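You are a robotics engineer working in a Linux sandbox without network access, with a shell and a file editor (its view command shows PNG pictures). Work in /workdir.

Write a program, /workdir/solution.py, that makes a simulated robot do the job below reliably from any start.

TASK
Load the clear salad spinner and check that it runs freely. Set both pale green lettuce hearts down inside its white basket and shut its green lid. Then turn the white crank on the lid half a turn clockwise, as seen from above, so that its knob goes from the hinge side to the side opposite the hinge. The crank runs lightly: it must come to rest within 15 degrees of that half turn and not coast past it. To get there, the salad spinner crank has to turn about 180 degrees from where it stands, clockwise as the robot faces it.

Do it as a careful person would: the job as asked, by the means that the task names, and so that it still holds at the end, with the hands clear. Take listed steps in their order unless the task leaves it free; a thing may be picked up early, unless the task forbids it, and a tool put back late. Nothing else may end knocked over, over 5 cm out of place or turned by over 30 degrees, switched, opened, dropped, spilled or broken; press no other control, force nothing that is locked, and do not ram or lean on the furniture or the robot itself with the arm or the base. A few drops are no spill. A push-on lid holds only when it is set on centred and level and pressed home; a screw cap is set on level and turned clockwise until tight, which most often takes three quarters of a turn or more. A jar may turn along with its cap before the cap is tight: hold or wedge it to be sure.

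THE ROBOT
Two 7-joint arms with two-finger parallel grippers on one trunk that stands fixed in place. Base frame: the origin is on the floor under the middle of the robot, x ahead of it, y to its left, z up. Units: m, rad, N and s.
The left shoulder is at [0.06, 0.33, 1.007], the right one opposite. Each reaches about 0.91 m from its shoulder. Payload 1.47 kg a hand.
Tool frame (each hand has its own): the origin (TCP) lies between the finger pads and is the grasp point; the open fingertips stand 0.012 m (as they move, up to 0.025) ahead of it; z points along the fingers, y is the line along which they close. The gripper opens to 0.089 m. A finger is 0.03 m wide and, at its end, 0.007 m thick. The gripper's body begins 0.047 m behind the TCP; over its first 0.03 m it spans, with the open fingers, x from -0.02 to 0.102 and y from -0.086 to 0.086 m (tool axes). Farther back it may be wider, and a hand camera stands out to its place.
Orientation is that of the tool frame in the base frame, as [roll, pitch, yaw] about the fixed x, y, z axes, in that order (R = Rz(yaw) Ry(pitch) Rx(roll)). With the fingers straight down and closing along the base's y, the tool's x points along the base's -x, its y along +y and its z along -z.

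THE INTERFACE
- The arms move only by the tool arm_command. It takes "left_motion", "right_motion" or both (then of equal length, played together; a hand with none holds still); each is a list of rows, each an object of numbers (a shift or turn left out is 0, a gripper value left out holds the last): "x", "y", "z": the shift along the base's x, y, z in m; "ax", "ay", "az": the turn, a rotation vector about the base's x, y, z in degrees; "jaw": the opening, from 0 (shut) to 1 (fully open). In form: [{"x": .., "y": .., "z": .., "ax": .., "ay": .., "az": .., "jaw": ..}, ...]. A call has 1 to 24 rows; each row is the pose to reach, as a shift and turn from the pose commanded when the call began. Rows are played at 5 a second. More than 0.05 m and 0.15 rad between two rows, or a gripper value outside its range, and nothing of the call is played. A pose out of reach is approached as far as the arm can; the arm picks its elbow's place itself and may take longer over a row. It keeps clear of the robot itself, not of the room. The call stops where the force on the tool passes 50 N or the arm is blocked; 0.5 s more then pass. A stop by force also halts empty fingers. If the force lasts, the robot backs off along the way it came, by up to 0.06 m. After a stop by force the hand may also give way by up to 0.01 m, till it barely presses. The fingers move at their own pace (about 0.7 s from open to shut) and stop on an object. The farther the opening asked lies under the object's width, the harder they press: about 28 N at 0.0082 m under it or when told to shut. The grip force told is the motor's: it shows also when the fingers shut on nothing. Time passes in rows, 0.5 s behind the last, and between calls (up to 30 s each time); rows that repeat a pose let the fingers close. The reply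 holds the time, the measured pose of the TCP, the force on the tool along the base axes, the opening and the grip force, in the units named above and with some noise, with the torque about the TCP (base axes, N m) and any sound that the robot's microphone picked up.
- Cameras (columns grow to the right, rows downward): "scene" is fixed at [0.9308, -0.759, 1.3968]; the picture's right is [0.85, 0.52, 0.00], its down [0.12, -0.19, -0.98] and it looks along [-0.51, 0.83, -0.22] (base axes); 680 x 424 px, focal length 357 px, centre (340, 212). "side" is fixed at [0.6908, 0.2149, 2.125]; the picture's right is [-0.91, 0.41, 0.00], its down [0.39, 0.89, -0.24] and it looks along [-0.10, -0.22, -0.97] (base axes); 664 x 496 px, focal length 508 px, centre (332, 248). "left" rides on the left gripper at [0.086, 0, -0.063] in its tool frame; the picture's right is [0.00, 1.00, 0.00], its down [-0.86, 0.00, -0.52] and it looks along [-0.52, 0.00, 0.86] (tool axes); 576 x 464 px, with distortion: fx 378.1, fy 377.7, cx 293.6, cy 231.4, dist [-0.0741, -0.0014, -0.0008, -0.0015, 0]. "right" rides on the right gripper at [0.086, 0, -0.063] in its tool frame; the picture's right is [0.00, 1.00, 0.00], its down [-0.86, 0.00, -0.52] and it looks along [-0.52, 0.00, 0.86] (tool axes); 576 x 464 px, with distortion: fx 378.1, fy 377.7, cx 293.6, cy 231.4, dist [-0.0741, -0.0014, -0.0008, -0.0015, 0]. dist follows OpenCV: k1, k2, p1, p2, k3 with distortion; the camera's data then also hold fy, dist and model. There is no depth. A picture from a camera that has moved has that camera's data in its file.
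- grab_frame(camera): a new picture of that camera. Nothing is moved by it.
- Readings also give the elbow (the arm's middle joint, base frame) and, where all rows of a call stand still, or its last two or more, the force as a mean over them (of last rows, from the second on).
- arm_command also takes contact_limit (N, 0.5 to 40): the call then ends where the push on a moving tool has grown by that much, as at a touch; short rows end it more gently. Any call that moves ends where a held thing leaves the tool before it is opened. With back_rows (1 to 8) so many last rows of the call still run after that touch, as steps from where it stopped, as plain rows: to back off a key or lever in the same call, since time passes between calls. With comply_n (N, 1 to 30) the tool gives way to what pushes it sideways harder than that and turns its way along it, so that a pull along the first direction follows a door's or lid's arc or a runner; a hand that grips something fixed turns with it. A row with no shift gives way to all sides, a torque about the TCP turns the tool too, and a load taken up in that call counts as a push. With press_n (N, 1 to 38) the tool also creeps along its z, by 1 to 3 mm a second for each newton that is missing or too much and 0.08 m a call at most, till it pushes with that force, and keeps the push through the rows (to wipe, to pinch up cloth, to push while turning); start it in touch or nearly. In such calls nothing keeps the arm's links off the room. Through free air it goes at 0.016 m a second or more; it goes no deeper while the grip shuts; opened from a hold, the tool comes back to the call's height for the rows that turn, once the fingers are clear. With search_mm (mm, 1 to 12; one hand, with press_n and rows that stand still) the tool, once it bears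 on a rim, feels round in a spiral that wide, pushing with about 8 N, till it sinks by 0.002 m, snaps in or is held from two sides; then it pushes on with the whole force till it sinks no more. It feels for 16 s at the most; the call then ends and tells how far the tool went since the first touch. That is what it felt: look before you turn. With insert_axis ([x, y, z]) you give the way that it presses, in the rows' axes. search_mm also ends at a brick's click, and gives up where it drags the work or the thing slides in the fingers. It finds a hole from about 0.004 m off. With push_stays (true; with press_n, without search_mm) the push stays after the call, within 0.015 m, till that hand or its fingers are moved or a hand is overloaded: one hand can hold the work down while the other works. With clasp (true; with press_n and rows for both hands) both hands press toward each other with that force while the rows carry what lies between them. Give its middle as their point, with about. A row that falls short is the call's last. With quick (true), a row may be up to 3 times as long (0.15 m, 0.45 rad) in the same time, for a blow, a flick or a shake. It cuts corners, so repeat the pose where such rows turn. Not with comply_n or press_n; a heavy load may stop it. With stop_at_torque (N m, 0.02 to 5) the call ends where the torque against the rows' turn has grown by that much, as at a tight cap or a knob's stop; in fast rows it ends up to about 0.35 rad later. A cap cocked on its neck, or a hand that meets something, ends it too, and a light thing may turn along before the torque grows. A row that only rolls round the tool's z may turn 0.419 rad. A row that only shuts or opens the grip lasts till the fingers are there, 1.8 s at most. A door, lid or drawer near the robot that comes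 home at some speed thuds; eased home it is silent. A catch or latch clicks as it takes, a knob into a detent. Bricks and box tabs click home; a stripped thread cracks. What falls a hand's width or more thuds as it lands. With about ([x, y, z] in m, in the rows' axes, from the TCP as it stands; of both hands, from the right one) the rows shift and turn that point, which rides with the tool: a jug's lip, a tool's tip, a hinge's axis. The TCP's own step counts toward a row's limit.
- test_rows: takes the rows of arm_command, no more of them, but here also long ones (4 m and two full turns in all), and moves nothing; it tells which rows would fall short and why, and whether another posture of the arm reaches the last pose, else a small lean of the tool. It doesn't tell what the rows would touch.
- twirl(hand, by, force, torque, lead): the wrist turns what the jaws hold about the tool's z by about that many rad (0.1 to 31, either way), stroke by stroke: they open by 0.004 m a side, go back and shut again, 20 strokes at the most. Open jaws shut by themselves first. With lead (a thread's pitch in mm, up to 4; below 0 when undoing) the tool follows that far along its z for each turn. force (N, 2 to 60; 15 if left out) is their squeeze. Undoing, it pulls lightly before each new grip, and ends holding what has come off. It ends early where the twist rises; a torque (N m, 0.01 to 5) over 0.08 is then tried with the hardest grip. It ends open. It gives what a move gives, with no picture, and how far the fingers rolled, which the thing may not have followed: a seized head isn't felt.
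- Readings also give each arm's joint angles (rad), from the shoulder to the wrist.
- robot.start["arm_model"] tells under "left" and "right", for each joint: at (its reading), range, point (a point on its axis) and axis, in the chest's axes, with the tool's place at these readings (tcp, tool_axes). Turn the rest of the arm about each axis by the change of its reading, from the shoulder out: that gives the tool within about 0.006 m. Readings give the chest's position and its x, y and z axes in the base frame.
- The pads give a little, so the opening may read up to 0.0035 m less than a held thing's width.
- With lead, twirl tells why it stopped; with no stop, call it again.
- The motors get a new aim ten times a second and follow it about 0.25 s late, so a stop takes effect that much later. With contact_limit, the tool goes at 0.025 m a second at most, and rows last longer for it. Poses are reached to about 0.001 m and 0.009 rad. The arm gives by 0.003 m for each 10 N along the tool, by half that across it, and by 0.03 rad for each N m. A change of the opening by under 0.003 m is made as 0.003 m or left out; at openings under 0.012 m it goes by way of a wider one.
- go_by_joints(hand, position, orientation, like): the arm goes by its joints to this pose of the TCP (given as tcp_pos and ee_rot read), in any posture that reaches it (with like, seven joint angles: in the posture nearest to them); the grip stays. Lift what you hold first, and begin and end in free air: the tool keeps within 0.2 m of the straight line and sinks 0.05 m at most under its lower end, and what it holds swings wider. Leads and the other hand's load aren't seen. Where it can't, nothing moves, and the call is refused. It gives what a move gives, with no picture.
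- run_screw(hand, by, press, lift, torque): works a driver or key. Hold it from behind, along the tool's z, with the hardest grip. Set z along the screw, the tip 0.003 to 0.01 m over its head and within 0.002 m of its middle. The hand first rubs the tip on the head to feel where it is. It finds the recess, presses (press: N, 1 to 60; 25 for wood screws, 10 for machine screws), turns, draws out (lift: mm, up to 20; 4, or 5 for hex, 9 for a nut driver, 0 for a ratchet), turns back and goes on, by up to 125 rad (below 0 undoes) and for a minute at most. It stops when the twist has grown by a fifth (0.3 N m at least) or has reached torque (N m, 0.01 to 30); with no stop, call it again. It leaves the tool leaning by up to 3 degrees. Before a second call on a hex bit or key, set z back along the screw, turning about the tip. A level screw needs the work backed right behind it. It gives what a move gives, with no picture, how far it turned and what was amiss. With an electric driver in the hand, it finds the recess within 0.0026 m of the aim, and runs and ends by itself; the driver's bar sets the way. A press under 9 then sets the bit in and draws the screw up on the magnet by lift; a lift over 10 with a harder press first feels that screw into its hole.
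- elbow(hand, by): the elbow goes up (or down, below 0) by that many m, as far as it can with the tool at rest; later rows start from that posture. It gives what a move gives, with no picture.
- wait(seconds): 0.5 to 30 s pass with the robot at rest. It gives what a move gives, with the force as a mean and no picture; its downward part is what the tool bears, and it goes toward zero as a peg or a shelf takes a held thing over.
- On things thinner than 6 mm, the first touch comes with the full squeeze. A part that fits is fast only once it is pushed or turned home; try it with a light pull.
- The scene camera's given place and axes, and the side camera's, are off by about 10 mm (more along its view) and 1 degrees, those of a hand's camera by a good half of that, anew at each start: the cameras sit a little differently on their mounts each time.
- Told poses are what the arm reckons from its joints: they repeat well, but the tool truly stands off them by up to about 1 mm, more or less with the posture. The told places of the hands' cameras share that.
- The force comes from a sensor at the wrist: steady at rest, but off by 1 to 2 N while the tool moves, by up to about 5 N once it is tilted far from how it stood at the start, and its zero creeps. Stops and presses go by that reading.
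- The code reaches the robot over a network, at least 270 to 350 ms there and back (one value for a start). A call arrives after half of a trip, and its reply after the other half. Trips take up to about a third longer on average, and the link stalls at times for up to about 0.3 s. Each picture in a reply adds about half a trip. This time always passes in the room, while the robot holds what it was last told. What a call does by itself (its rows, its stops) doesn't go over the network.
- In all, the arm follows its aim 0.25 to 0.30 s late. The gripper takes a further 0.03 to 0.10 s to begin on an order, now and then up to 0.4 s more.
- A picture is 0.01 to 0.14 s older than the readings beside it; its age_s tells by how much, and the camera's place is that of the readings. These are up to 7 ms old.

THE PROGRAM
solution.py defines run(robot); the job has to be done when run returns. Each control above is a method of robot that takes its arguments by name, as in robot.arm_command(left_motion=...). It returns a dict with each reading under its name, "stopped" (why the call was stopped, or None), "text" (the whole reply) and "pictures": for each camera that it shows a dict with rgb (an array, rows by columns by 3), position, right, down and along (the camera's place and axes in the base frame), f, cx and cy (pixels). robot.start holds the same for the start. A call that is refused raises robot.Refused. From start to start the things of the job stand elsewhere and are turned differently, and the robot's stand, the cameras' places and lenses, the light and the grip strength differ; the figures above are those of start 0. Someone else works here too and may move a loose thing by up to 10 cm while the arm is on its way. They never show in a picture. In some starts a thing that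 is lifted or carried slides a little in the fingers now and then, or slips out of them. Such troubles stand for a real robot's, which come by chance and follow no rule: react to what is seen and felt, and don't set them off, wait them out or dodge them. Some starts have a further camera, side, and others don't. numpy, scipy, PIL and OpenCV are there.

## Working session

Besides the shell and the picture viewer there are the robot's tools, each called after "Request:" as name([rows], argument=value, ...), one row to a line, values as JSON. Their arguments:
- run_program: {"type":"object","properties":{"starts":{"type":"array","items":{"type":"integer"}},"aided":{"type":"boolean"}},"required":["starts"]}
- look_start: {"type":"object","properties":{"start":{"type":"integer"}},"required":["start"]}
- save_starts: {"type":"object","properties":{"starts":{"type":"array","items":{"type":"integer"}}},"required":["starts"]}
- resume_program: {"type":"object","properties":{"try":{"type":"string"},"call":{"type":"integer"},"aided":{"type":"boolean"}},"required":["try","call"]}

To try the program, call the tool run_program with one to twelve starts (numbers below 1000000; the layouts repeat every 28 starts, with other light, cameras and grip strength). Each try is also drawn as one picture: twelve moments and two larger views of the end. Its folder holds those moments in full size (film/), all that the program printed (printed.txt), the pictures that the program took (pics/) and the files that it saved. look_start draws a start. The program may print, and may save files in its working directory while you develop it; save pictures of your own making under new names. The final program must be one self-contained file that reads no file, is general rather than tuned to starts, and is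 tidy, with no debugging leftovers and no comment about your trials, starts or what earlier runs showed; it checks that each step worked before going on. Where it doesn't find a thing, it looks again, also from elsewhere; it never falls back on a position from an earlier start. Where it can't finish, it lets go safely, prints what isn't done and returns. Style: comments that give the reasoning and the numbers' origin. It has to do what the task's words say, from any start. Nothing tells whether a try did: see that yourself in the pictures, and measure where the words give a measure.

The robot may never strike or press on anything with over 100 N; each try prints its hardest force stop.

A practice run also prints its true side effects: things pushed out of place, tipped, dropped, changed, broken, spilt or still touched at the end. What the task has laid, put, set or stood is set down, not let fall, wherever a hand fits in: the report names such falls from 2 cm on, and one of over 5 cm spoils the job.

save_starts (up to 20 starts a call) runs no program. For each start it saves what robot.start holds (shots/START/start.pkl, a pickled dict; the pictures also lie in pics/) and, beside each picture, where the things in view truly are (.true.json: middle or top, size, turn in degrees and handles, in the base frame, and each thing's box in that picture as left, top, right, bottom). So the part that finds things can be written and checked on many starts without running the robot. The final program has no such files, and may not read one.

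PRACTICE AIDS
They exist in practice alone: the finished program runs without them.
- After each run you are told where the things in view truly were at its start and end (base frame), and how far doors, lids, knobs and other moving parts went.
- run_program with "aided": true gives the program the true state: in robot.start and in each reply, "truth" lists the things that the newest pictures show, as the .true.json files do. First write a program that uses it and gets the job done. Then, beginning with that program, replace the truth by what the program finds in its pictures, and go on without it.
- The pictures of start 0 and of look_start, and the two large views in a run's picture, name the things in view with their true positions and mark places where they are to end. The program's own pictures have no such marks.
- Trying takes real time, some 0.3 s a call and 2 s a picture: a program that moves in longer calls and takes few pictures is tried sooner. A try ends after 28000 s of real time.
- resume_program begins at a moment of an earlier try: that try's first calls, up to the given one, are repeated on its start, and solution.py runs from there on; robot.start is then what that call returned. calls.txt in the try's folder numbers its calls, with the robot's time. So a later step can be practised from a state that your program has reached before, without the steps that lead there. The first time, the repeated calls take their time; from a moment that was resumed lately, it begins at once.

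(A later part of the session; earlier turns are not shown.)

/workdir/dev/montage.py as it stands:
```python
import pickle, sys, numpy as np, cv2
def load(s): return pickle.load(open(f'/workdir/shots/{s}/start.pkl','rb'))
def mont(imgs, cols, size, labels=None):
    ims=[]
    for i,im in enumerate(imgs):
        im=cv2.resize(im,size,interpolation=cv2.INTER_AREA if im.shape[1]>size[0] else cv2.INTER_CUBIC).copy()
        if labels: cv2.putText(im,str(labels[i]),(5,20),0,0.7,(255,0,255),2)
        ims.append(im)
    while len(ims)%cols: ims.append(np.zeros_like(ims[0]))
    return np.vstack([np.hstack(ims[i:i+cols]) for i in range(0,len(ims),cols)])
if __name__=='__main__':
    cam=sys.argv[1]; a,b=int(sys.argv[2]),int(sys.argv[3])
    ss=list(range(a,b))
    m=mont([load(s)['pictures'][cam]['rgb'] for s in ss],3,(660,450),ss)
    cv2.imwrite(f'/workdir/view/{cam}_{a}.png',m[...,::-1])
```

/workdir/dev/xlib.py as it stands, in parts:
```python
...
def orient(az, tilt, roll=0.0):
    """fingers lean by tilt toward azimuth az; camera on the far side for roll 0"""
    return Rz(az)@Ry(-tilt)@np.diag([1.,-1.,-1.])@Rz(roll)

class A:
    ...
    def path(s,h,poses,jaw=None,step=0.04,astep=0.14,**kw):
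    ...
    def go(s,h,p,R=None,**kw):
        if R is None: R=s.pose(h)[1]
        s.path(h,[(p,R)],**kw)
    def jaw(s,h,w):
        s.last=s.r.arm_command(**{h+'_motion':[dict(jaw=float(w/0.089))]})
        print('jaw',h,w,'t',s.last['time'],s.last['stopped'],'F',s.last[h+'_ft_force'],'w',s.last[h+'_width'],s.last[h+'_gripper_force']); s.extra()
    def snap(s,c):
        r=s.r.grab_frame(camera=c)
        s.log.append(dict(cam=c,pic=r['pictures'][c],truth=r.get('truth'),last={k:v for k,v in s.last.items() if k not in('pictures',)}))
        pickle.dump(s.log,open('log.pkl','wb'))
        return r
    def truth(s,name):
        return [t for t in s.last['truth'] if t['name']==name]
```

Request:
run_program(starts=[0], aided=true)

```text
start 0: the program crashed; ended at 37 s after 22 calls; force stops 0; side effects: none; picture: runs/004_start0/film.png
truly, at the start (base frame, m): lettuce heart middle [0.534, 0.386, 0.932], turned -85.0 degrees; salad spinner basket inside top [0.65, -0.05, 0.926], turned -90.0 degrees; lettuce heart middle [0.631, -0.226, 0.93], turned 162.0 degrees; salad spinner lid middle [0.782, -0.05, 1.172], turned to 90.0 degrees (shut 0.0, open 100.0); salad spinner crank middle [0.808, -0.05, 1.137], turned to -90.0 degrees (shut 0.0, open 360.0)
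truly, at the end (base frame, m): lettuce heart middle [0.534, 0.386, 0.932], turned -85.0 degrees; salad spinner basket inside top [0.65, -0.05, 0.926], turned -90.0 degrees; lettuce heart middle [0.631, -0.226, 0.93], turned 162.0 degrees; salad spinner lid middle [0.782, -0.05, 1.172], turned to 90.0 degrees (shut 0.0, open 100.0); salad spinner crank middle [0.808, -0.05, 1.137], turned to -90.0 degrees (shut 0.0, open 360.0)
truly, parts that move: salad spinner lid turns from 0 (shut) to 100 (open) degrees: 90 at the start, 90 to 90 on the way, 90 at the end; salad spinner crank turns from 0 (shut) to 360 (open) degrees: -90 at the start, -90 to -90 on the way, -90 at the end; salad spinner basket turns from 0 (shut) to 360 (open) degrees: -0 at the start, -0 to -0 on the way, -0 at the end; coffee mill crank turns from 0 (shut) to 360 (open) degrees: 0 at the start, 0 to 0 on the way, 0 at the end; coffee mill drawer slides from 0 (shut) to 75 (open) mm: 0 at the start, 0 to 0 on the way, 0 at the end; dumpling press lever turns from 0 (shut) to 105 (open) degrees: 105 at the start, 105 to 105 on the way, 105 at the end; peninsula top drawer slides from 0 (shut) to 408 (open) mm: 0 at the start, 0 to 0 on the way, 0 at the end; peninsula third drawer slides from 0 (shut) to 408 (open) mm: 0 at the start, 0 to 0 on the way, 0 at the end
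.22 None F [-1.3, 1.3, -0.6] M [-0.11, -0.04, 0.1] w 0.0888 0.0 q [2.51, -0.983, -2.093, 0.946, -2.365, -0.899, 1.55]
go left 4 t 20.3 p [0.599  0.2508 1.2512] err [-0.001   0.0008  0.0012] 0.39 None F [-1.3, 1.3, -0.6] M [-0.17, -0.13, 0.01] w 0.0888 0.0 q [1.847, -0.262, -1.913, 1.492, -2.283, -0.829, 1.895]
go left 7 t 22.7 p [0.5498 0.1502 1.0197] err [-0.0002  0.0002 -0.0003] 0.09 None F [-1.6, 1.3, -0.7] M [-0.13, -0.08, 0.07] w 0.0888 0.1 q [1.763, -1.555, -1.614, 2.307, -2.464, 0.073, 0.88]
go left 5 t 25.9 p [0.4999 0.2504 1.1503] err [-0.0001  0.0004  0.0003] 0.41 None F [-0.7, 1.0, -0.6] M [-0.18, -0.13, -0.04] w 0.0888 0.0 q [0.363, -0.239, -0.419, 1.883, -2.628, -0.791, 2.293]
go left 5 t 28.5 p [0.5005 0.3854 1.0206] err [ 0.0005 -0.0006  0.0006] 0.27 None F [-0.2, 0.8, 0.1] M [-0.13, -0.03, -0.05] w 0.0888 0.1 q [0.07, -0.068, -0.251, 1.953, -3.025, -0.721, 2.889]
go left 5 t 30.8 p [0.46   0.387  0.9898] err [ 0.      0.001  -0.0002] 0.2 None F [-0.4, 1.6, -0.8] M [-0.14, -0.14, -0.24] w 0.0888 0.1 q [0.515, -0.829, -0.895, 2.782, -2.887, 0.229, 2.26]
go left 8 t 33.9 p [0.4202 0.3294 1.2998] err [ 0.0002 -0.0006 -0.0002] 0.27 None F [0.0, 1.0, -0.5] M [-0.15, -0.05, -0.11] w 0.0888 0.0 q [-1.155, -0.302, 0.681, 1.278, -2.674, -1.438, 2.801]
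go right 20 t 36.7 p [ 0.3518 -0.3301  1.2823] err [-0.0402 -0.0268 -0.0444] 82.27 None F [-0.3, -0.1, 0.1] M [0.03, -0.03, 0.01] w 0.0888 0.2 q [2.381, -1.04, -0.386, 1.25, -0.96, 2.735, -3.061]
    >> right hand out of reach, approached as far as the arm can: row 10 (row 10: the arm would meet the robot's body; short by 0.006 m and 0.14 rad)
Traceback (most recent call last):
  File "solution.py", line 17, in run
    a.path('right',[((0.36,-0.33,1.3),orient(-90,0)),((0.42,-0.28,1.35),orient(20,40))])
    ~~~~~~^^^^^^^^^^^^^^^^^^^^^^^^^^^^^^^^^^^^^^^^^^^^^^^^^^^^^^^^^^^^^^^^^^^^^^^^^^^^^^
  File "/workdir/dev/xlib.py", line 32, in path
    s.last=s.r.arm_command(**{h+'_motion':rows},**kw)
           ~~~~~~~~~~~~~~~^^^^^^^^^^^^^^^^^^^^^^^^^^^
Refused: row 1 steps farther than a row can; nothing moved
```

```bash
cd /workdir; head -8 runs/004_start0/printed.txt | cut -c1-260; ls runs/004_start0/pics | grep png; cat > dev/runmont.py <<'E'
import sys,glob,cv2,os
sys.path.insert(0,'/workdir/dev')
from montage import mont
d=sys.argv[1]; pat=sys.argv[2] if len(sys.argv)>2 else '*'
cols=int(sys.argv[3]) if len(sys.argv)>3 else 3
fs=[f for f in sorted(glob.glob(f'{d}/pics/{pat}.png')) if not os.path.basename(f).startswith('000')]
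if len(sys.argv)>4: fs=eval('fs['+sys.argv[4]+']')
m=mont([cv2.imread(f) for f in fs],cols,(576,464),[os.path.basename(f)[:-4] for f in fs])
cv2.imwrite('/workdir/view/m.png',m)
E
python3 dev/runmont.py runs/004_start0
```

```text
go left 20 t 4.7 p [0.4078 0.2895 1.3407] err [-0.0002 -0.0005  0.0007] 0.17 None F [-0.2, 1.1, -0.5] M [-0.18, -0.07, -0.07] w 0.0888 0.1 q [0.782, -0.641, -0.38, 1.639, -0.187, 1.525, -0.248]
go left 2 t 5.9 p [0.4199 0.2799 1.3491] err [-0.0001 -0.0001 -0.0009] 0.15 None F [-0.7, 1.1, -0.2] M [-0.18, -0.1, -0.08] w 0.0888 0.1 q [0.7, -0.681, -0.304, 1.745, -0.222, 1.349, 0.012]
go left 6 t 8.4 p [0.4998 0.1001 1.3006] err [-0.0002  0.0001  0.0006] 0.12 None F [-0.9, 1.3, 0.0] M [-0.16, -0.11, -0.09] w 0.0888 0.0 q [0.766, -0.445, -0.194, 1.916, -0.236, 0.803, 0.199]
go left 4 t 10.6 p [0.5505 0.0203 1.1989] err [ 0.0005  0.0003 -0.0011] 0.22 None F [-0.6, 0.8, -0.6] M [-0.15, -0.11, -0.05] w 0.0888 0.0 q [0.757, -0.175, -0.154, 1.918, -0.239, 0.625, 0.295]
go left 6 t 13.1 p [ 5.6000e-01 -3.0000e-04  1.2004e+00] err [ 0.     -0.0003  0.0004] 0.34 None F [-0.7, 1.3, -0.9] M [-0.08, -0.14, -0.15] w 0.0888 0.0 q [0.332, -0.178, 0.304, 2.098, -2.271, 0.492, 2.395]
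go left 7 t 18.0 p [0.7009 0.199  1.1992] err [ 0.0009 -0.001  -0.0008] 0.22 None F [-1.3, 1.3, -0.6] M [-0.11, -0.04, 0.1] w 0.0888 0.0 q [2.51, -0.983, -2.093, 0.946, -2.365, -0.899, 1.55]
go left 4 t 20.3 p [0.599  0.2508 1.2512] err [-0.001   0.0008  0.0012] 0.39 None F [-1.3, 1.3, -0.6] M [-0.17, -0.13, 0.01] w 0.0888 0.0 q [1.847, -0.262, -1.913, 1.492, -2.283, -0.829, 1.895]
go left 7 t 22.7 p [0.5498 0.1502 1.0197] err [-0.0002  0.0002 -0.0003] 0.09 None F [-1.6, 1.3, -0.7] M [-0.13, -0.08, 0.07] w 0.0888 0.1 q [1.763, -1.555, -1.614, 2.307, -2.464, 0.073, 0.88]
000_left.png
000_right.png
000_scene.png
000_side.png
004_left.png
006_left.png
008_left.png
011_left.png
013_left.png
017_left.png
021_left.png
023_left.png
```

View /workdir/view/m.png

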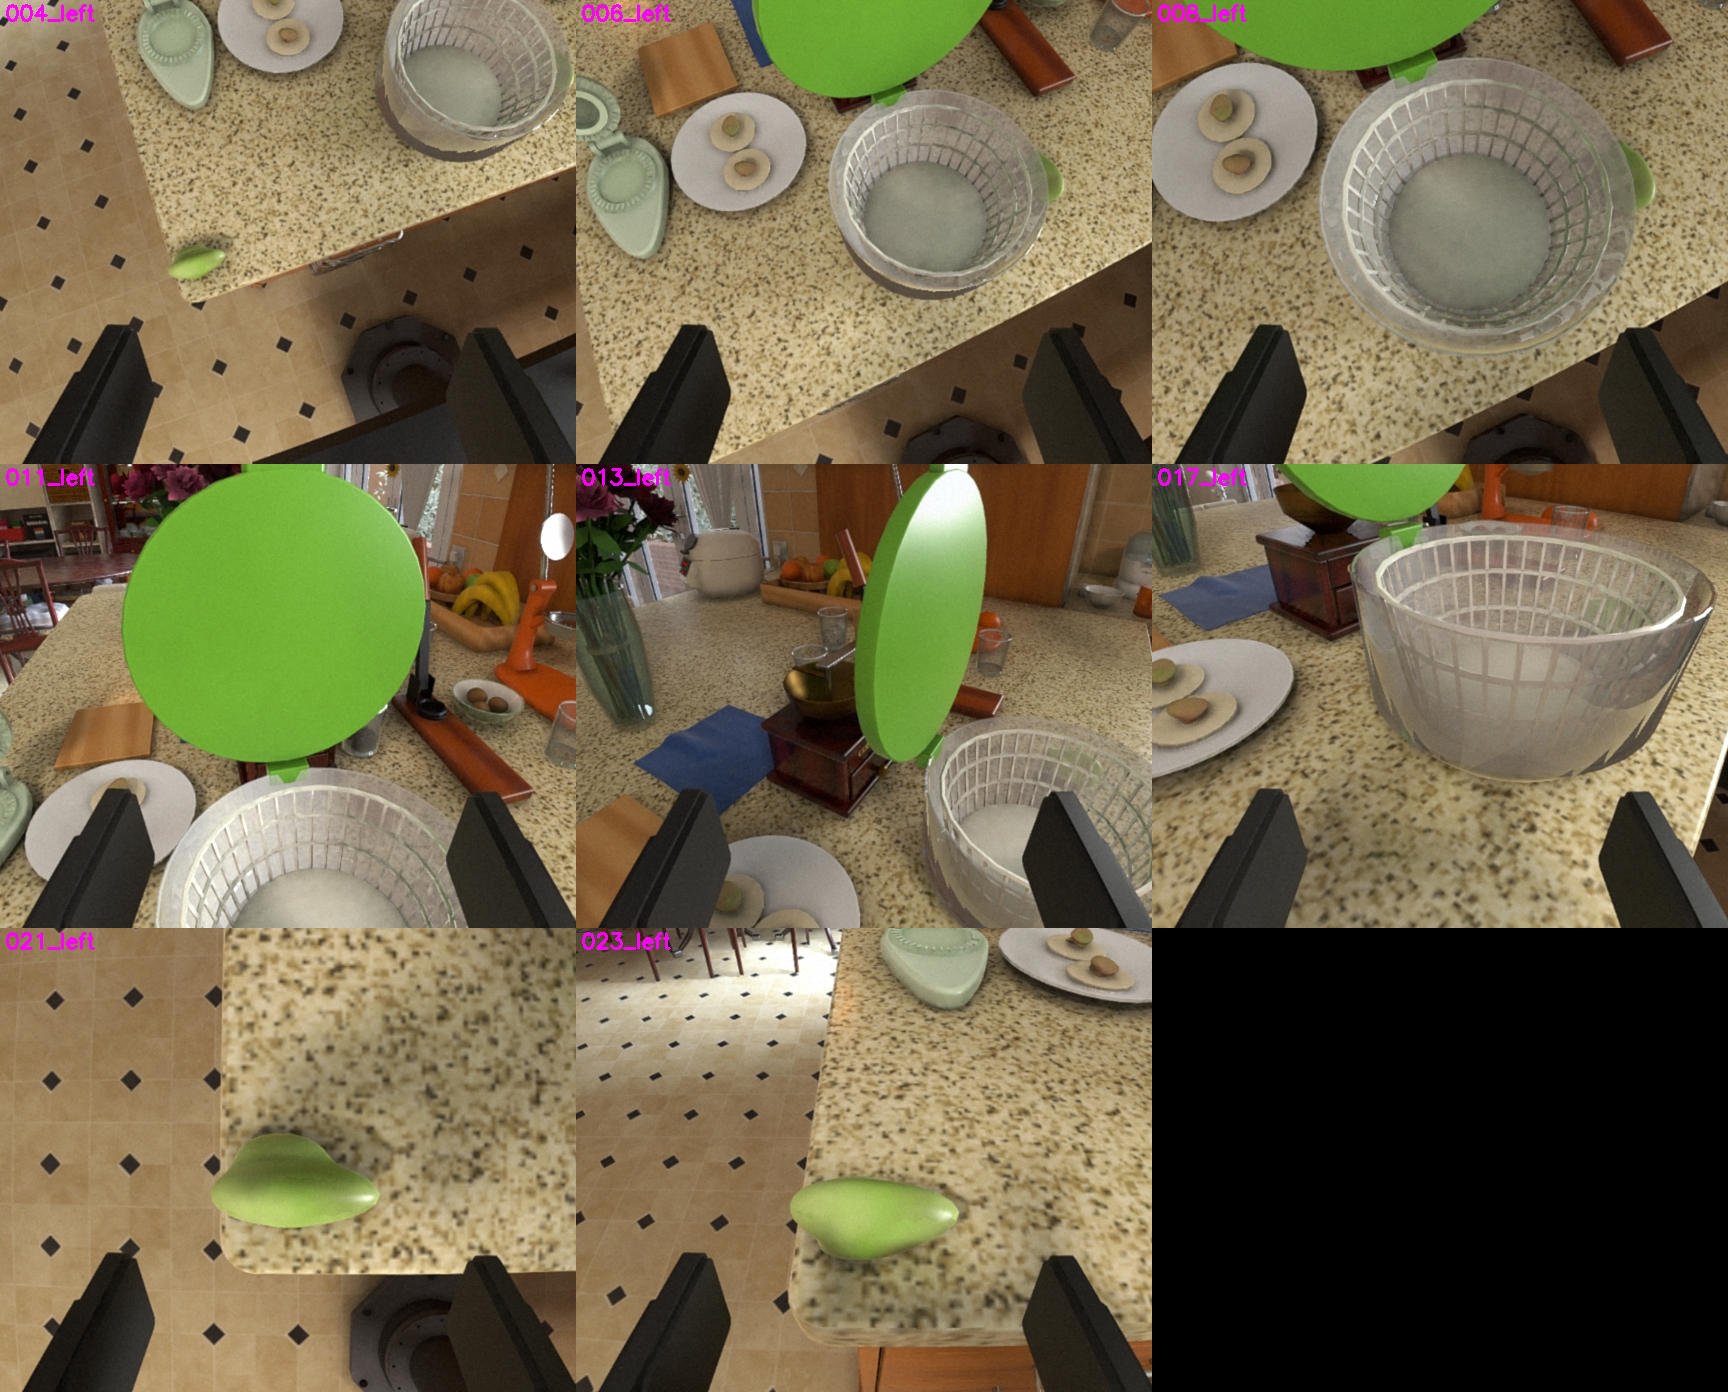

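```bash
cd /workdir; cat > dev/cam.py <<'E'
import numpy as np, cv2, pickle
def proj(pic,P):
    P=np.atleast_2d(P)-pic['position']
    x=P@pic['right']; y=P@pic['down']; z=P@pic['along']
    x=x/z;y=y/z
    if 'dist' in pic:
        k1,k2,p1,p2,k3=pic['dist']; r2=np.minimum(x*x+y*y,2.5); s=1+k1*r2+k2*r2**2+k3*r2**3
        x,y=x*s+2*p1*x*y+p2*(r2+2*x*x), y*s+p1*(r2+2*y*y)+2*p2*x*y
    return np.c_[x*pic['f']+pic['cx'], y*pic.get('fy',pic['f'])+pic['cy']]
def rays(pic,uv):
    uv=np.atleast_2d(np.array(uv,float))
    K=np.array([[pic['f'],0,pic['cx']],[0,pic.get('fy',pic['f']),pic['cy']],[0,0,1]])
    n=cv2.undistortPoints(uv.reshape(-1,1,2),K,np.array(pic.get('dist',np.zeros(5)),float)).reshape(-1,2)
    d=n[:,:1]*pic['right']+n[:,1:]*pic['down']+pic['along']
    return d/np.linalg.norm(d,axis=1,keepdims=True)
def draw(im,pic,P,col,sc=1):
    uv=(proj(pic,P)+0.5)*sc-0.5
    for u in uv:
        if np.all(np.abs(u)<5000): cv2.circle(im,(int(round(u[0])),int(round(u[1]))),1,col,-1)
E
cat > dev/o1.py <<'E'
import sys; sys.path.insert(0,'/workdir/dev')
from cam import *; from montage import mont
L=pickle.load(open('/workdir/runs/004_start0/log.pkl','rb'))
t=np.linspace(0,2*np.pi,60); c=np.array([0.65,-0.05,0])
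def ring(r,z): return c+np.c_[r*np.cos(t),r*np.sin(t),z+0*t]
ims=[]
for i in (2,3,4,5):
    p=L[i]['pic']; im=cv2.resize(p['rgb'],None,fx=1.6,fy=1.6,interpolation=cv2.INTER_CUBIC)
    draw(im,p,ring(.122,1.04),(255,0,0),1.6); draw(im,p,ring(.085,0.926),(0,0,255),1.6); draw(im,p,ring(.103,1.03),(255,0,255),1.6)
    for x in (0.778,0.790):
        draw(im,p,np.c_[x+0*t,-0.05+0.122*np.cos(t),1.168+0.122*np.sin(t)],(255,0,0) if x<0.78 else (0,0,255),1.6)
    ims.append(im)
cv2.imwrite('/workdir/view/m.png',mont(ims,2,ims[0].shape[1::-1])[...,::-1])
E
python3 dev/o1.py
```

```text
(no output)
```

View /workdir/view/m.png

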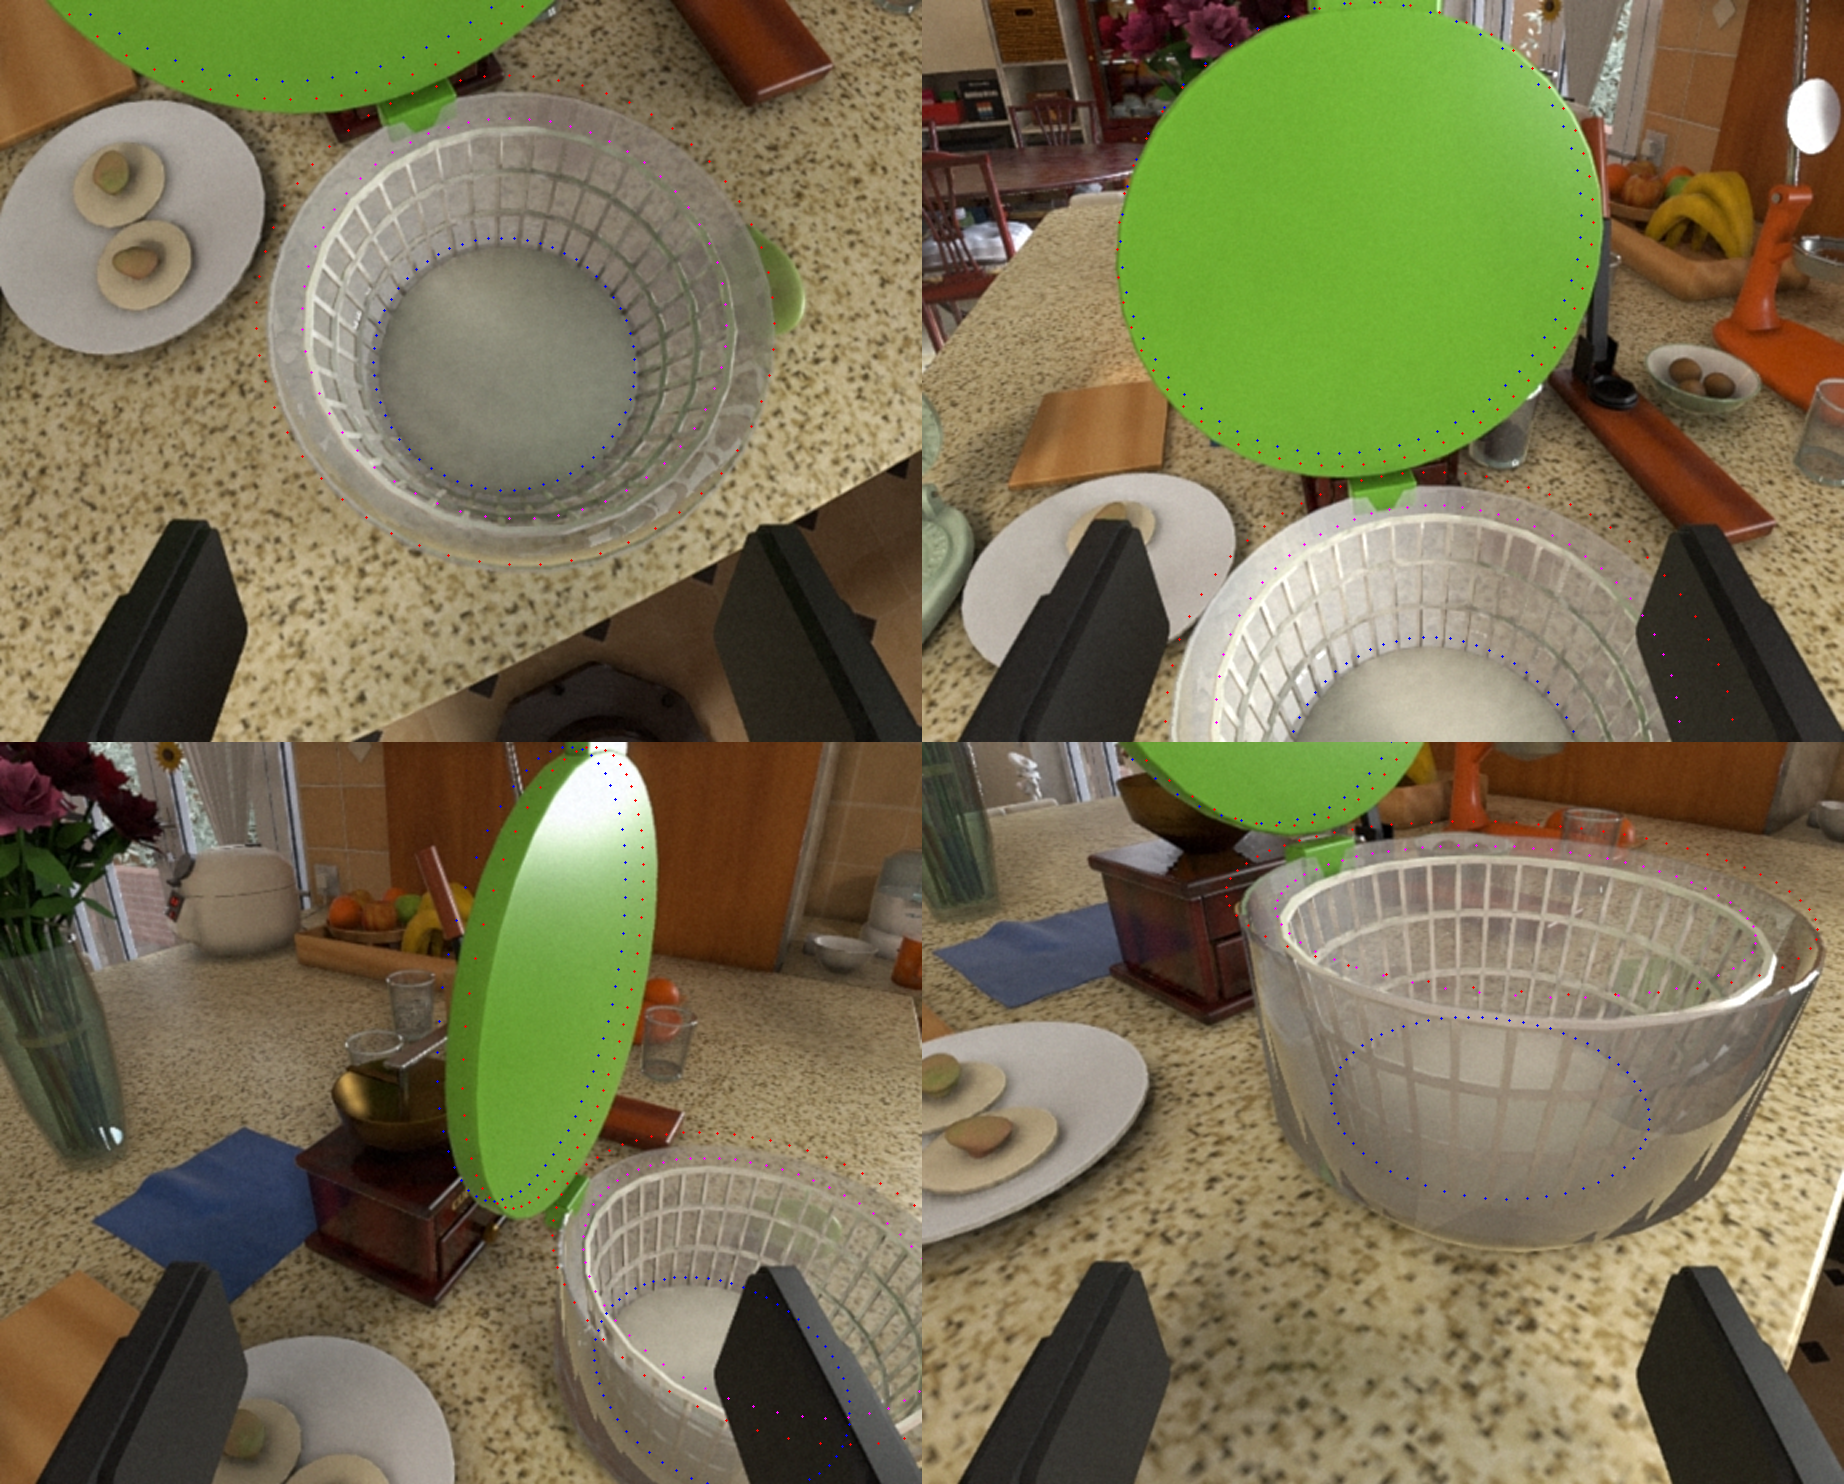

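```bash
cd /workdir; cat > solution.py <<'E'
import sys; sys.path.insert(0,'/workdir/dev')
from xlib import *
def run(robot):
    a=A(robot)
    a.path('left',[((0.36,0.33,1.3),orient(-90,0))])
    a.path('left',[((0.40,0.33,1.25),orient(-30,20))])
    a.path('right',[((0.36,-0.33,1.3),orient(90,0))])
    a.path('right',[((0.40,-0.12,1.2),orient(90,0))])
    # left camera looks level along -y at the right hand
    a.path('left',[((0.40,0.17,1.25),orient(-90,110))])
    for w in (0.089,0.068,0.05,0.02,0.0):
        a.jaw('right',w); a.snap('left')
    a.jaw('right',0.068)
    a.go('right',(0.40,-0.14,1.2),orient(0,0)); a.snap('left')
    a.go('right',(0.40,-0.25,1.15),orient(0,0)); a.snap('left')
    a.go('left',(0.40,0.33,1.25),orient(-30,30))
    a.go('right',(0.58,-0.24,1.08),orient(0,31)); a.snap('right')
    a.go('right',(0.58,-0.3,1.02),orient(30,50)); a.snap('right')
    R=orient(-18,20); z=R[:,2]
    p=np.array([0.631,-0.226,0.932])
    a.go('right',p-0.1*z,R); a.snap('right')
    a.go('right',p,R,contact_limit=5); a.snap('right')
    for w in (0.06,0.056,0.052,0.048,0.044,0.040):
        a.jaw('right',w)
        if a.last['right_gripper_force']>5: break
    a.snap('right')
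    a.go('right',p-0.1*z,R); a.snap('right'); print(a.truth('lettuce heart'))
    print(robot.wait(seconds=1)['text'])
    a.go('right',p,R,contact_limit=3); a.jaw('right',0.068)
    a.go('right',p-0.1*z,R); a.snap('right')
E
```

```text
(no output)
```

Request:
run_program(starts=[0], aided=true)

```text
start 0: the program ran to its end; ended at 62 s after 43 calls; force stops 0; side effects: none; picture: runs/005_start0/film.png
truly, at the start (base frame, m): lettuce heart middle [0.534, 0.386, 0.932], turned -85.0 degrees; salad spinner basket inside top [0.65, -0.05, 0.926], turned -90.0 degrees; lettuce heart middle [0.631, -0.226, 0.93], turned 162.0 degrees; salad spinner lid middle [0.782, -0.05, 1.172], turned to 90.0 degrees (shut 0.0, open 100.0); salad spinner crank middle [0.808, -0.05, 1.137], turned to -90.0 degrees (shut 0.0, open 360.0)
truly, at the end (base frame, m): lettuce heart middle [0.534, 0.386, 0.932], turned -85.0 degrees; salad spinner basket inside top [0.652, -0.045, 0.926], turned -90.0 degrees; lettuce heart middle [0.631, -0.226, 0.93], turned 162.0 degrees; salad spinner lid middle [0.785, -0.046, 1.172], turned to 89.9 degrees (shut 0.0, open 100.0); salad spinner crank middle [0.811, -0.046, 1.137], turned to -90.0 degrees (shut 0.0, open 360.0); salad spinner basket middle [0.652, -0.045, 0.958], turned to 0.1 degrees (shut 0.0, open 360.0); salad spinner middle [0.658, -0.045, 0.975], turned -90.0 degrees; bean glass middle [0.93, -0.206, 0.953], turned -90.0 degrees; coffee mill crank middle [0.93, -0.149, 1.1], turned to 0.0 degrees (shut 0.0, open 360.0); lever nutcracker middle [0.898, -0.35, 0.945], turned -90.0 degrees; coffee mill drawer middle [0.911, -0.08, 0.938], slid to 0.0 (shut 0.0, open 0.075); hand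 coffee mill middle [0.93, -0.08, 0.994], turned -90.0 degrees; juice glass middle [0.82, -0.511, 0.953], turned -90.0 degrees; walnut middle [0.948, -0.441, 0.933], turned 127.0 degrees; filled dumpling wrapper middle [0.825, 0.15, 0.931], turned -90.0 degrees; green nut bowl middle [0.96, -0.46, 0.931], turned 117.0 degrees
truly, parts that move: salad spinner lid turns from 0 (shut) to 100 (open) degrees: 90 at the start, 89.9 to 90 on the way, 89.9 at the end; salad spinner crank turns from 0 (shut) to 360 (open) degrees: -90 at the start, -90 to -90 on the way, -90 at the end; salad spinner basket turns from 0 (shut) to 360 (open) degrees: -0 at the start, -0 to 0.2 on the way, 0.1 at the end; coffee mill crank turns from 0 (shut) to 360 (open) degrees: 0 at the start, 0 to 0 on the way, 0 at the end; coffee mill drawer slides from 0 (shut) to 75 (open) mm: 0 at the start, 0 to 0 on the way, 0 at the end
the tool changed by as much as was asked; the commanded pose now lies on the row's line, as far along as the tool got
jaw right 0.06 t 46.7 None F [-0.4, -0.5, -0.1] w 0.06 0.1
jaw right 0.056 t 47.9 None F [0.0, -0.6, 0.0] w 0.056 0.1
jaw right 0.052 t 49.1 None F [0.0, -0.4, 0.0] w 0.052 0.0
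jaw right 0.048 t 50.4 None F [-0.1, -0.5, 0.1] w 0.048 0.1
jaw right 0.044 t 51.4 None F [0.1, -0.4, 0.0] w 0.044 0.1
jaw right 0.04 t 52.7 None F [0.0, -0.4, 0.1] w 0.04 0.1
go right 1 t 54.3 p [ 0.599  -0.2151  1.0261] err [0.0005 0.0003 0.0001] 0.2 None F [-0.1, -0.4, 0.0] M [0.05, -0.01, 0.02] w 0.04 0.1 q [0.489, 0.031, -0.218, 1.932, -0.236, 0.901, 0.707]
[{'name': 'lettuce heart', 'centre': [0.534, 0.386, 0.932], 'size': [0.085, 0.05, 0.046], 'yaw': -85.0, 'tilt': 7, 'foot_top_z': [0.904, 0.96]}, {'name': 'lettuce heart', 'centre': [0.631, -0.226, 0.93], 'size': [0.085, 0.05, 0.046], 'yaw': 162.0, 'tilt': 15, 'foot_top_z': [0.901, 0.959]}]
time: 56.6
left_tcp_pos: [0.3998, 0.3299, 1.2498]
left_ee_rot: [-3.14, -0.522, -0.531]
left_ft_force: [-0.3, 0.7, 0.0]
left_mean force: [-0.3, 0.73, 0.04]
left_moment: [-0.12, -0.05, -0.03]
left_width: 0.0888
left_gripper_force: 0.0
left_joint angles: [0.646, -0.799, -0.419, 1.976, -0.169, 1.403, -0.279]
left_elbow: [-0.0681, 0.453, 1.2459]
right_tcp_pos: [0.5991, -0.215, 1.0264]
right_ee_rot: [-3.141, -0.348, -0.314]
right_ft_force: [0.0, -0.5, -0.2]
right_mean force: [-0.13, -0.38, -0.1]
right_moment: [0.06, -0.01, 0.02]
right_width: 0.04
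right_gripper_force: 0.0
right_joint angles: [0.489, 0.031, -0.218, 1.932, -0.236, 0.899, 0.707]
right_elbow: [0.119, -0.312, 1.2977]
chest position: [0.0, -0.0, 1.007]
chest axes: [[1.0, 0.0, 0.0], [0.0, 1.0, 0.0], [0.0, 0.0, 1.0]]
go right 3 t 58.8 p [ 0.6068 -0.2175  1.0045] err [-0.0242  0.0085  0.0725] 0.07 stopped in row 1 (right hand): the force on the tool changed by as much as was asked; the commanded pose now lies on the row's line, as far along as the tool got F [-0.4, -0.8, 0.6] M [0.11, 0.01, 0.05] w 0.04 0.1 q [0.476, 0.07, -0.22, 1.953, -0.23, 0.84, 0.703]
    >> stopped in row 1 (right hand): the force on the tool changed by as much as was asked; the commanded pose now lies on the row's line, as far along as the tool got
jaw right 0.068 t 60.2 None F [-1.1, -3.4, 2.4] w 0.0676 0.0
go right 1 t 61.3 p [ 0.5985 -0.214   1.0226] err [ 0.      0.0014 -0.0034] 0.4 None F [-0.1, -0.5, -0.5] M [0.07, -0.05, 0.03] w 0.068 0.0 q [0.485, 0.037, -0.211, 1.936, -0.241, 0.897, 0.714]
```

```bash
cd /workdir; cut -c1-200 runs/005_start0/printed.txt | head -24; python3 dev/runmont.py runs/005_start0 '*' 4 :12
```

```text
go left 12 t 3.1 p [0.3604 0.33   1.3   ] err [0.0004 0.     0.    ] 0.18 None F [0.0, 0.1, -0.1] M [-0.01, 0.01, 0.01] w 0.0888 0.1 q [1.094, -0.403, -0.642, 1.285, -0.284, 2.168, -1.239]
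go left 8 t 5.5 p [0.3998 0.33   1.2493] err [-0.0002  0.     -0.0007] 0.26 None F [-0.3, 0.1, -0.2] M [-0.04, -0.05, 0.01] w 0.0888 0.1 q [0.754, -0.674, -0.464, 1.81, -0.218, 1.602, -0.236]
go right 12 t 8.9 p [ 0.3593 -0.3297  1.2999] err [-0.0007  0.0003 -0.0001] 0.22 None F [-0.4, -0.3, -0.5] M [0.05, -0.04, 0.0] w 0.0888 0.1 q [0.635, -0.314, -0.407, 1.3, -0.147, 2.129, -1.405]
go right 6 t 11.7 p [ 0.4003 -0.121   1.2003] err [ 0.0003 -0.001   0.0003] 0.12 None F [-0.1, -0.2, -0.2] M [0.03, -0.01, 0.01] w 0.0888 0.1 q [0.719, -0.171, -0.143, 1.546, -0.023, 1.766, -0.998]
go left 14 t 15.3 p [0.4002 0.1697 1.2498] err [ 0.0002 -0.0003 -0.0002] 0.41 None F [-1.6, 0.3, -1.1] M [-0.14, 0.1, 0.26] w 0.0888 0.1 q [1.627, -1.789, -1.058, 2.573, 0.206, 0.463, -1.25]
jaw right 0.089 t 17.1 None F [-0.2, -0.2, 0.0] w 0.0888 0.1
jaw right 0.068 t 18.8 None F [-0.1, -0.3, 0.0] w 0.068 0.0
jaw right 0.05 t 20.5 None F [-0.4, -0.3, -0.2] w 0.05 0.1
jaw right 0.02 t 22.4 None F [-0.3, -0.5, -0.1] w 0.02 0.1
jaw right 0.0 t 24.1 None F [-0.3, -0.4, 0.0] w 0.0 22.6
jaw right 0.068 t 26.2 None F [-0.3, -0.3, 0.1] w 0.068 0.0
go right 12 t 29.4 p [ 0.4007 -0.1401  1.2002] err [ 0.0007 -0.0001  0.0002] 0.23 None F [-0.1, -0.1, -0.1] M [0.02, -0.01, 0.0] w 0.068 0.0 q [0.543, -0.199, -0.03, 1.573, -0.003, 1.77, 0.515]
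go right 4 t 31.5 p [ 0.3995 -0.2497  1.1492] err [-0.0005  0.0003 -0.0008] 0.29 None F [-0.4, -0.6, -0.2] M [0.08, -0.05, 0.01] w 0.068 0.0 q [0.529, -0.412, -0.216, 1.908, -0.087, 1.63, 0.325]
go left 13 t 35.4 p [0.3998 0.3299 1.2495] err [-0.0002 -0.0001 -0.0005] 0.34 None F [-0.2, 0.4, -0.2] M [-0.1, -0.05, -0.02] w 0.0888 0.1 q [0.646, -0.799, -0.419, 1.976, -0.171, 1.403, -0.278]
go right 5 t 37.2 p [ 0.5805 -0.2395  1.0816] err [0.0005 0.0005 0.0016] 0.56 None F [0.1, -0.8, 1.3] M [0.11, 0.08, 0.06] w 0.068 0.0 q [0.461, -0.211, -0.241, 2.131, -0.237, 0.705, 0.353]
go right 5 t 39.7 p [ 0.5793 -0.3002  1.0185] err [-0.0007 -0.0002 -0.0015] 0.56 None F [-0.6, -0.7, -0.4] M [0.1, -0.07, 0.04] w 0.068 0.1 q [1.112, -0.492, -1.077, 2.499, 0.241, 0.117, -0.836]
go right 8 t 42.6 p [ 0.5989 -0.215   1.0261] err [0.0004 0.0004 0.0001] 0.4 None F [0.1, -0.9, 0.5] M [0.14, 0.04, 0.05] w 0.068 0.1 q [0.494, 0.035, -0.22, 1.929, -0.239, 0.906, 0.707]
go right 3 t 45.0 p [ 0.6041 -0.218   1.0115] err [-0.0269  0.008   0.0795] 0.34 stopped in row 1 (right hand): the force on the tool changed by as much as was asked; the commanded pose now lies on th
    >> stopped in row 1 (right hand): the force on the tool changed by as much as was asked; the commanded pose now lies on the row's line, as far along as the tool got
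jaw right 0.06 t 46.7 None F [-0.4, -0.5, -0.1] w 0.06 0.1
jaw right 0.056 t 47.9 None F [0.0, -0.6, 0.0] w 0.056 0.1
jaw right 0.052 t 49.1 None F [0.0, -0.4, 0.0] w 0.052 0.0
jaw right 0.048 t 50.4 None F [-0.1, -0.5, 0.1] w 0.048 0.1
jaw right 0.044 t 51.4 None F [0.1, -0.4, 0.0] w 0.044 0.1
```

View /workdir/view/m.png

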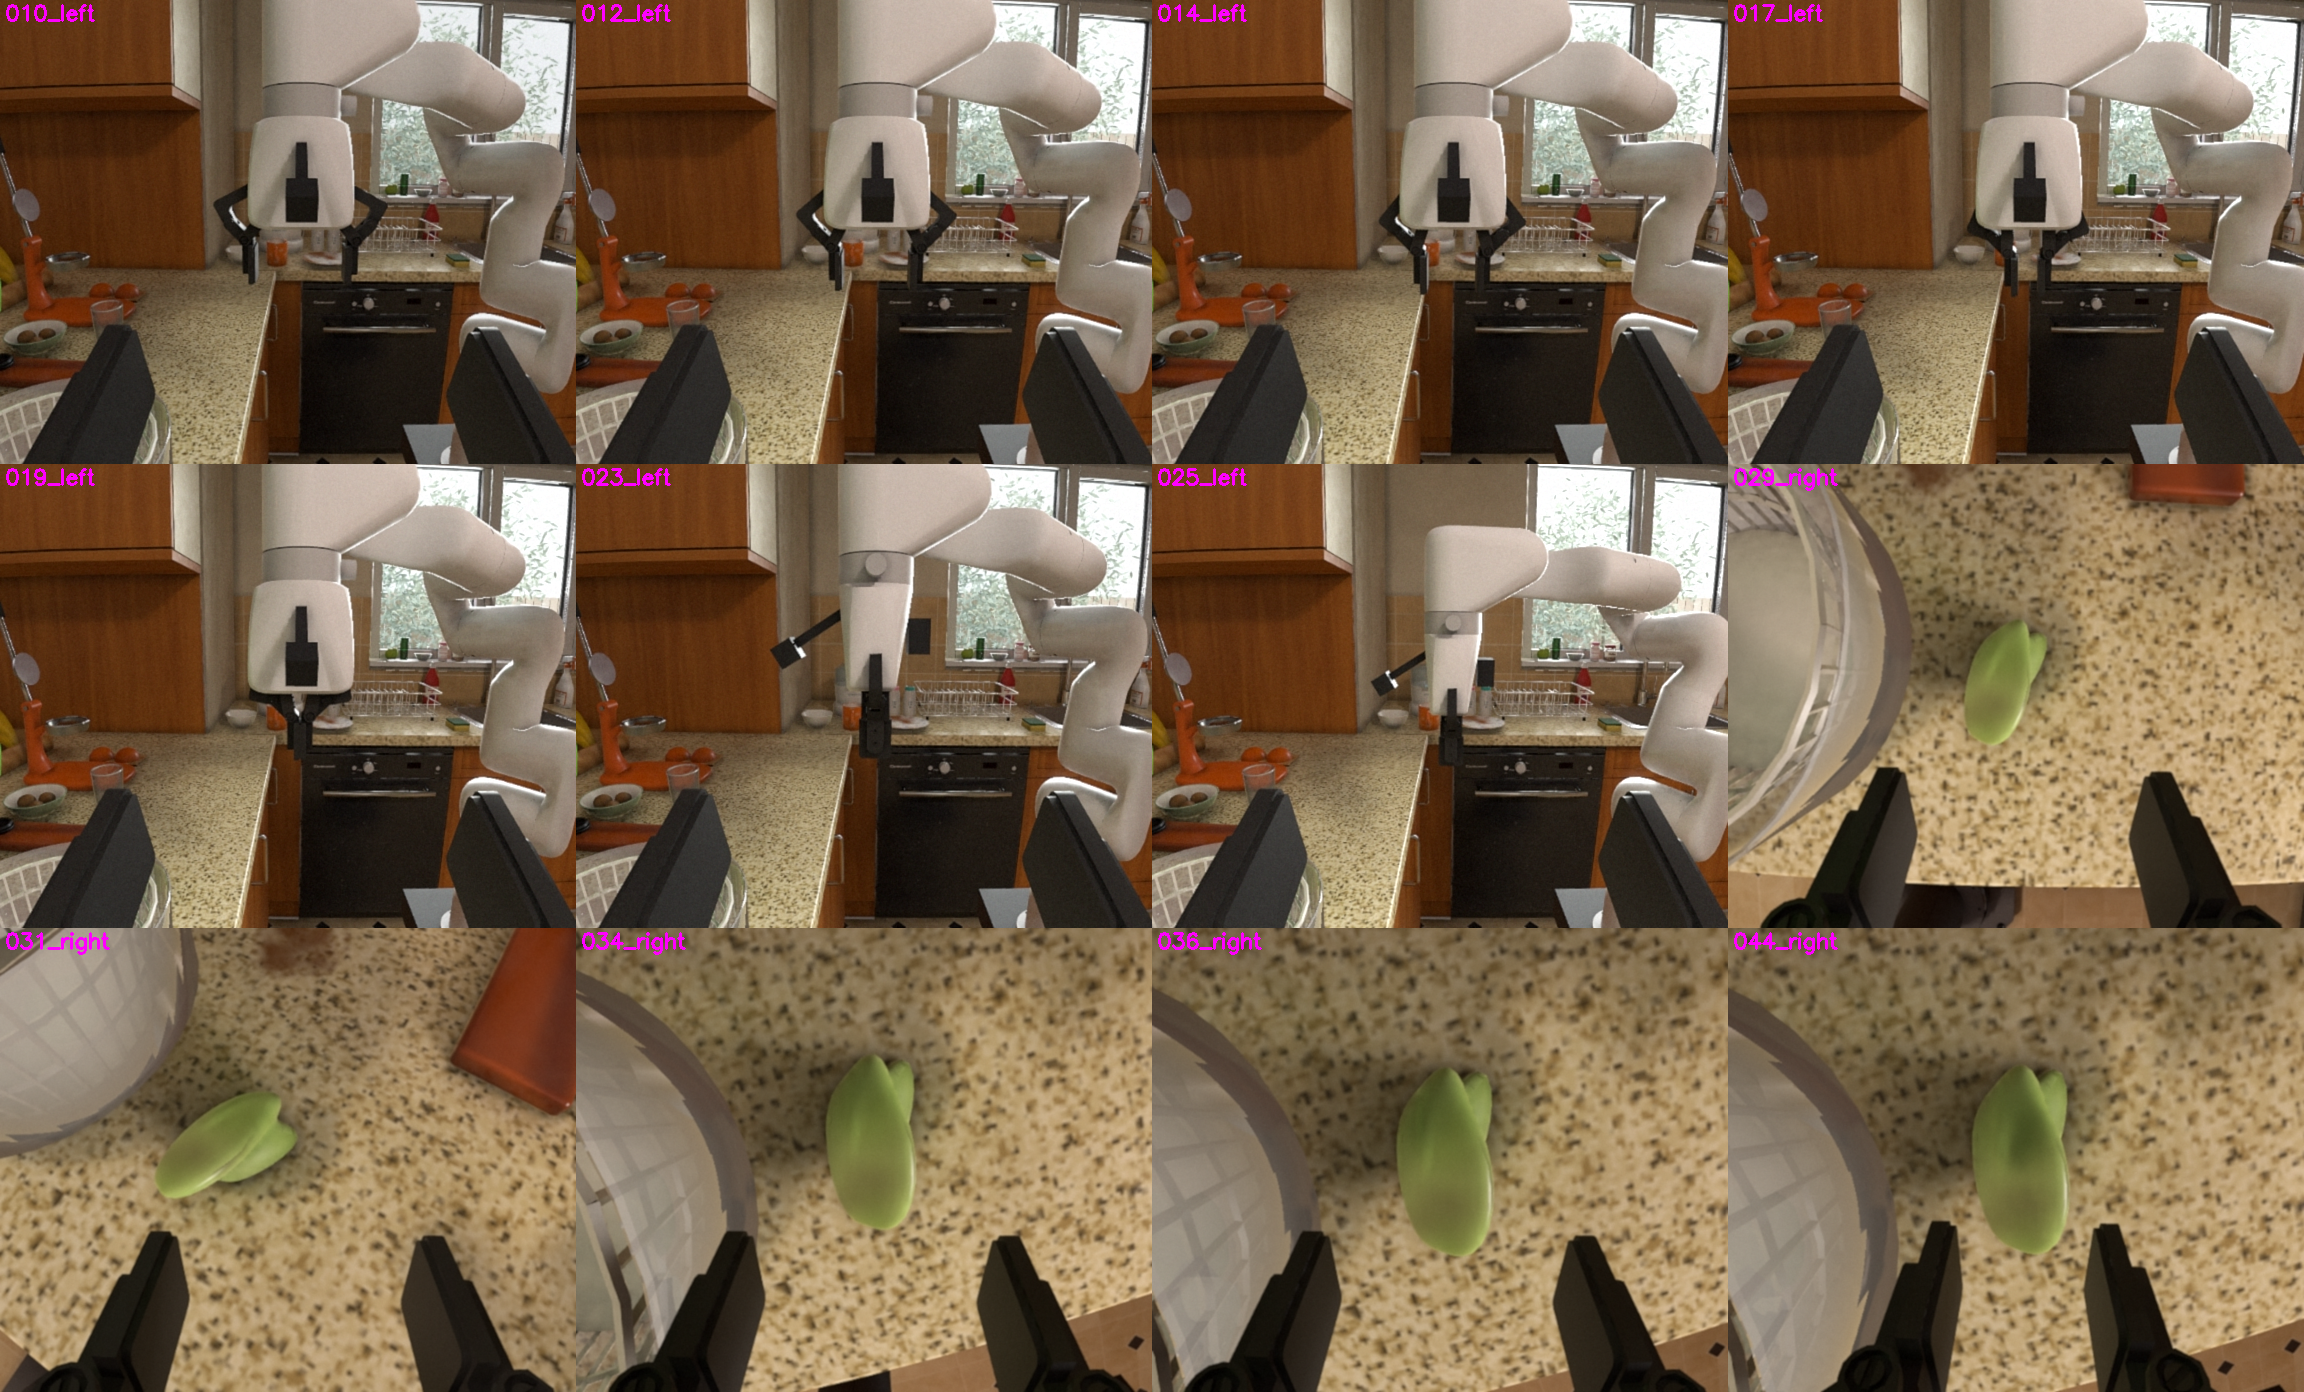

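```bash
cd /workdir; cat > dev/o2.py <<'E'
import sys; sys.path.insert(0,'/workdir/dev')
from cam import *; from montage import mont
from scipy.spatial.transform import Rotation as Rot
L=pickle.load(open('/workdir/runs/005_start0/log.pkl','rb'))
ims=[]
for i,ax in ((0,1),(1,1),(2,1),(4,1),(5,0),(6,0)):
    e=L[i]; p=e['pic']; t=np.array(e['last']['right_tcp_pos']); R=Rot.from_euler('xyz',e['last']['right_ee_rot']).as_matrix()
    s=2200; a=np.arange(-.12,.12,1/s); z=np.arange(-.30 if i==6 else -.2,.04,1/s if i!=6 else 0.34/0.24/s)
    if i==6: a=a*0.34/0.24
    A,Z=np.meshgrid(a,z); P=t+A.reshape(-1,1)*R[:,ax]+Z.reshape(-1,1)*R[:,2]
    uv=proj(p,P).reshape(*A.shape,2).astype(np.float32)
    im=cv2.remap(p['rgb'],uv[...,0],uv[...,1],cv2.INTER_CUBIC)
    im=(255*(im/255.)**0.6).astype(np.uint8)
    for v in np.arange(-.3,.2,.02):
        x=int(np.interp(v,a,np.arange(len(a)),-9,-9)); y=int(np.interp(v,z,np.arange(len(z)),-9,-9))
        c=(255,0,0) if abs(v)<1e-6 else (0,160,255)
        cv2.line(im,(x,0),(x,999),c,1); cv2.line(im,(0,y),(999,y),c,1)
        cv2.putText(im,f'{v*1000:.0f}',(0,y-2),0,0.4,(255,255,0),1);cv2.putText(im,f'{v*1000:.0f}',(x,520),0,0.4,(255,255,0),1)
    ims.append(im)
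cv2.imwrite('/workdir/view/m.png',mont(ims,3,(528,528))[...,::-1])
E
python3 dev/o2.py
```

```text
(no output)
```

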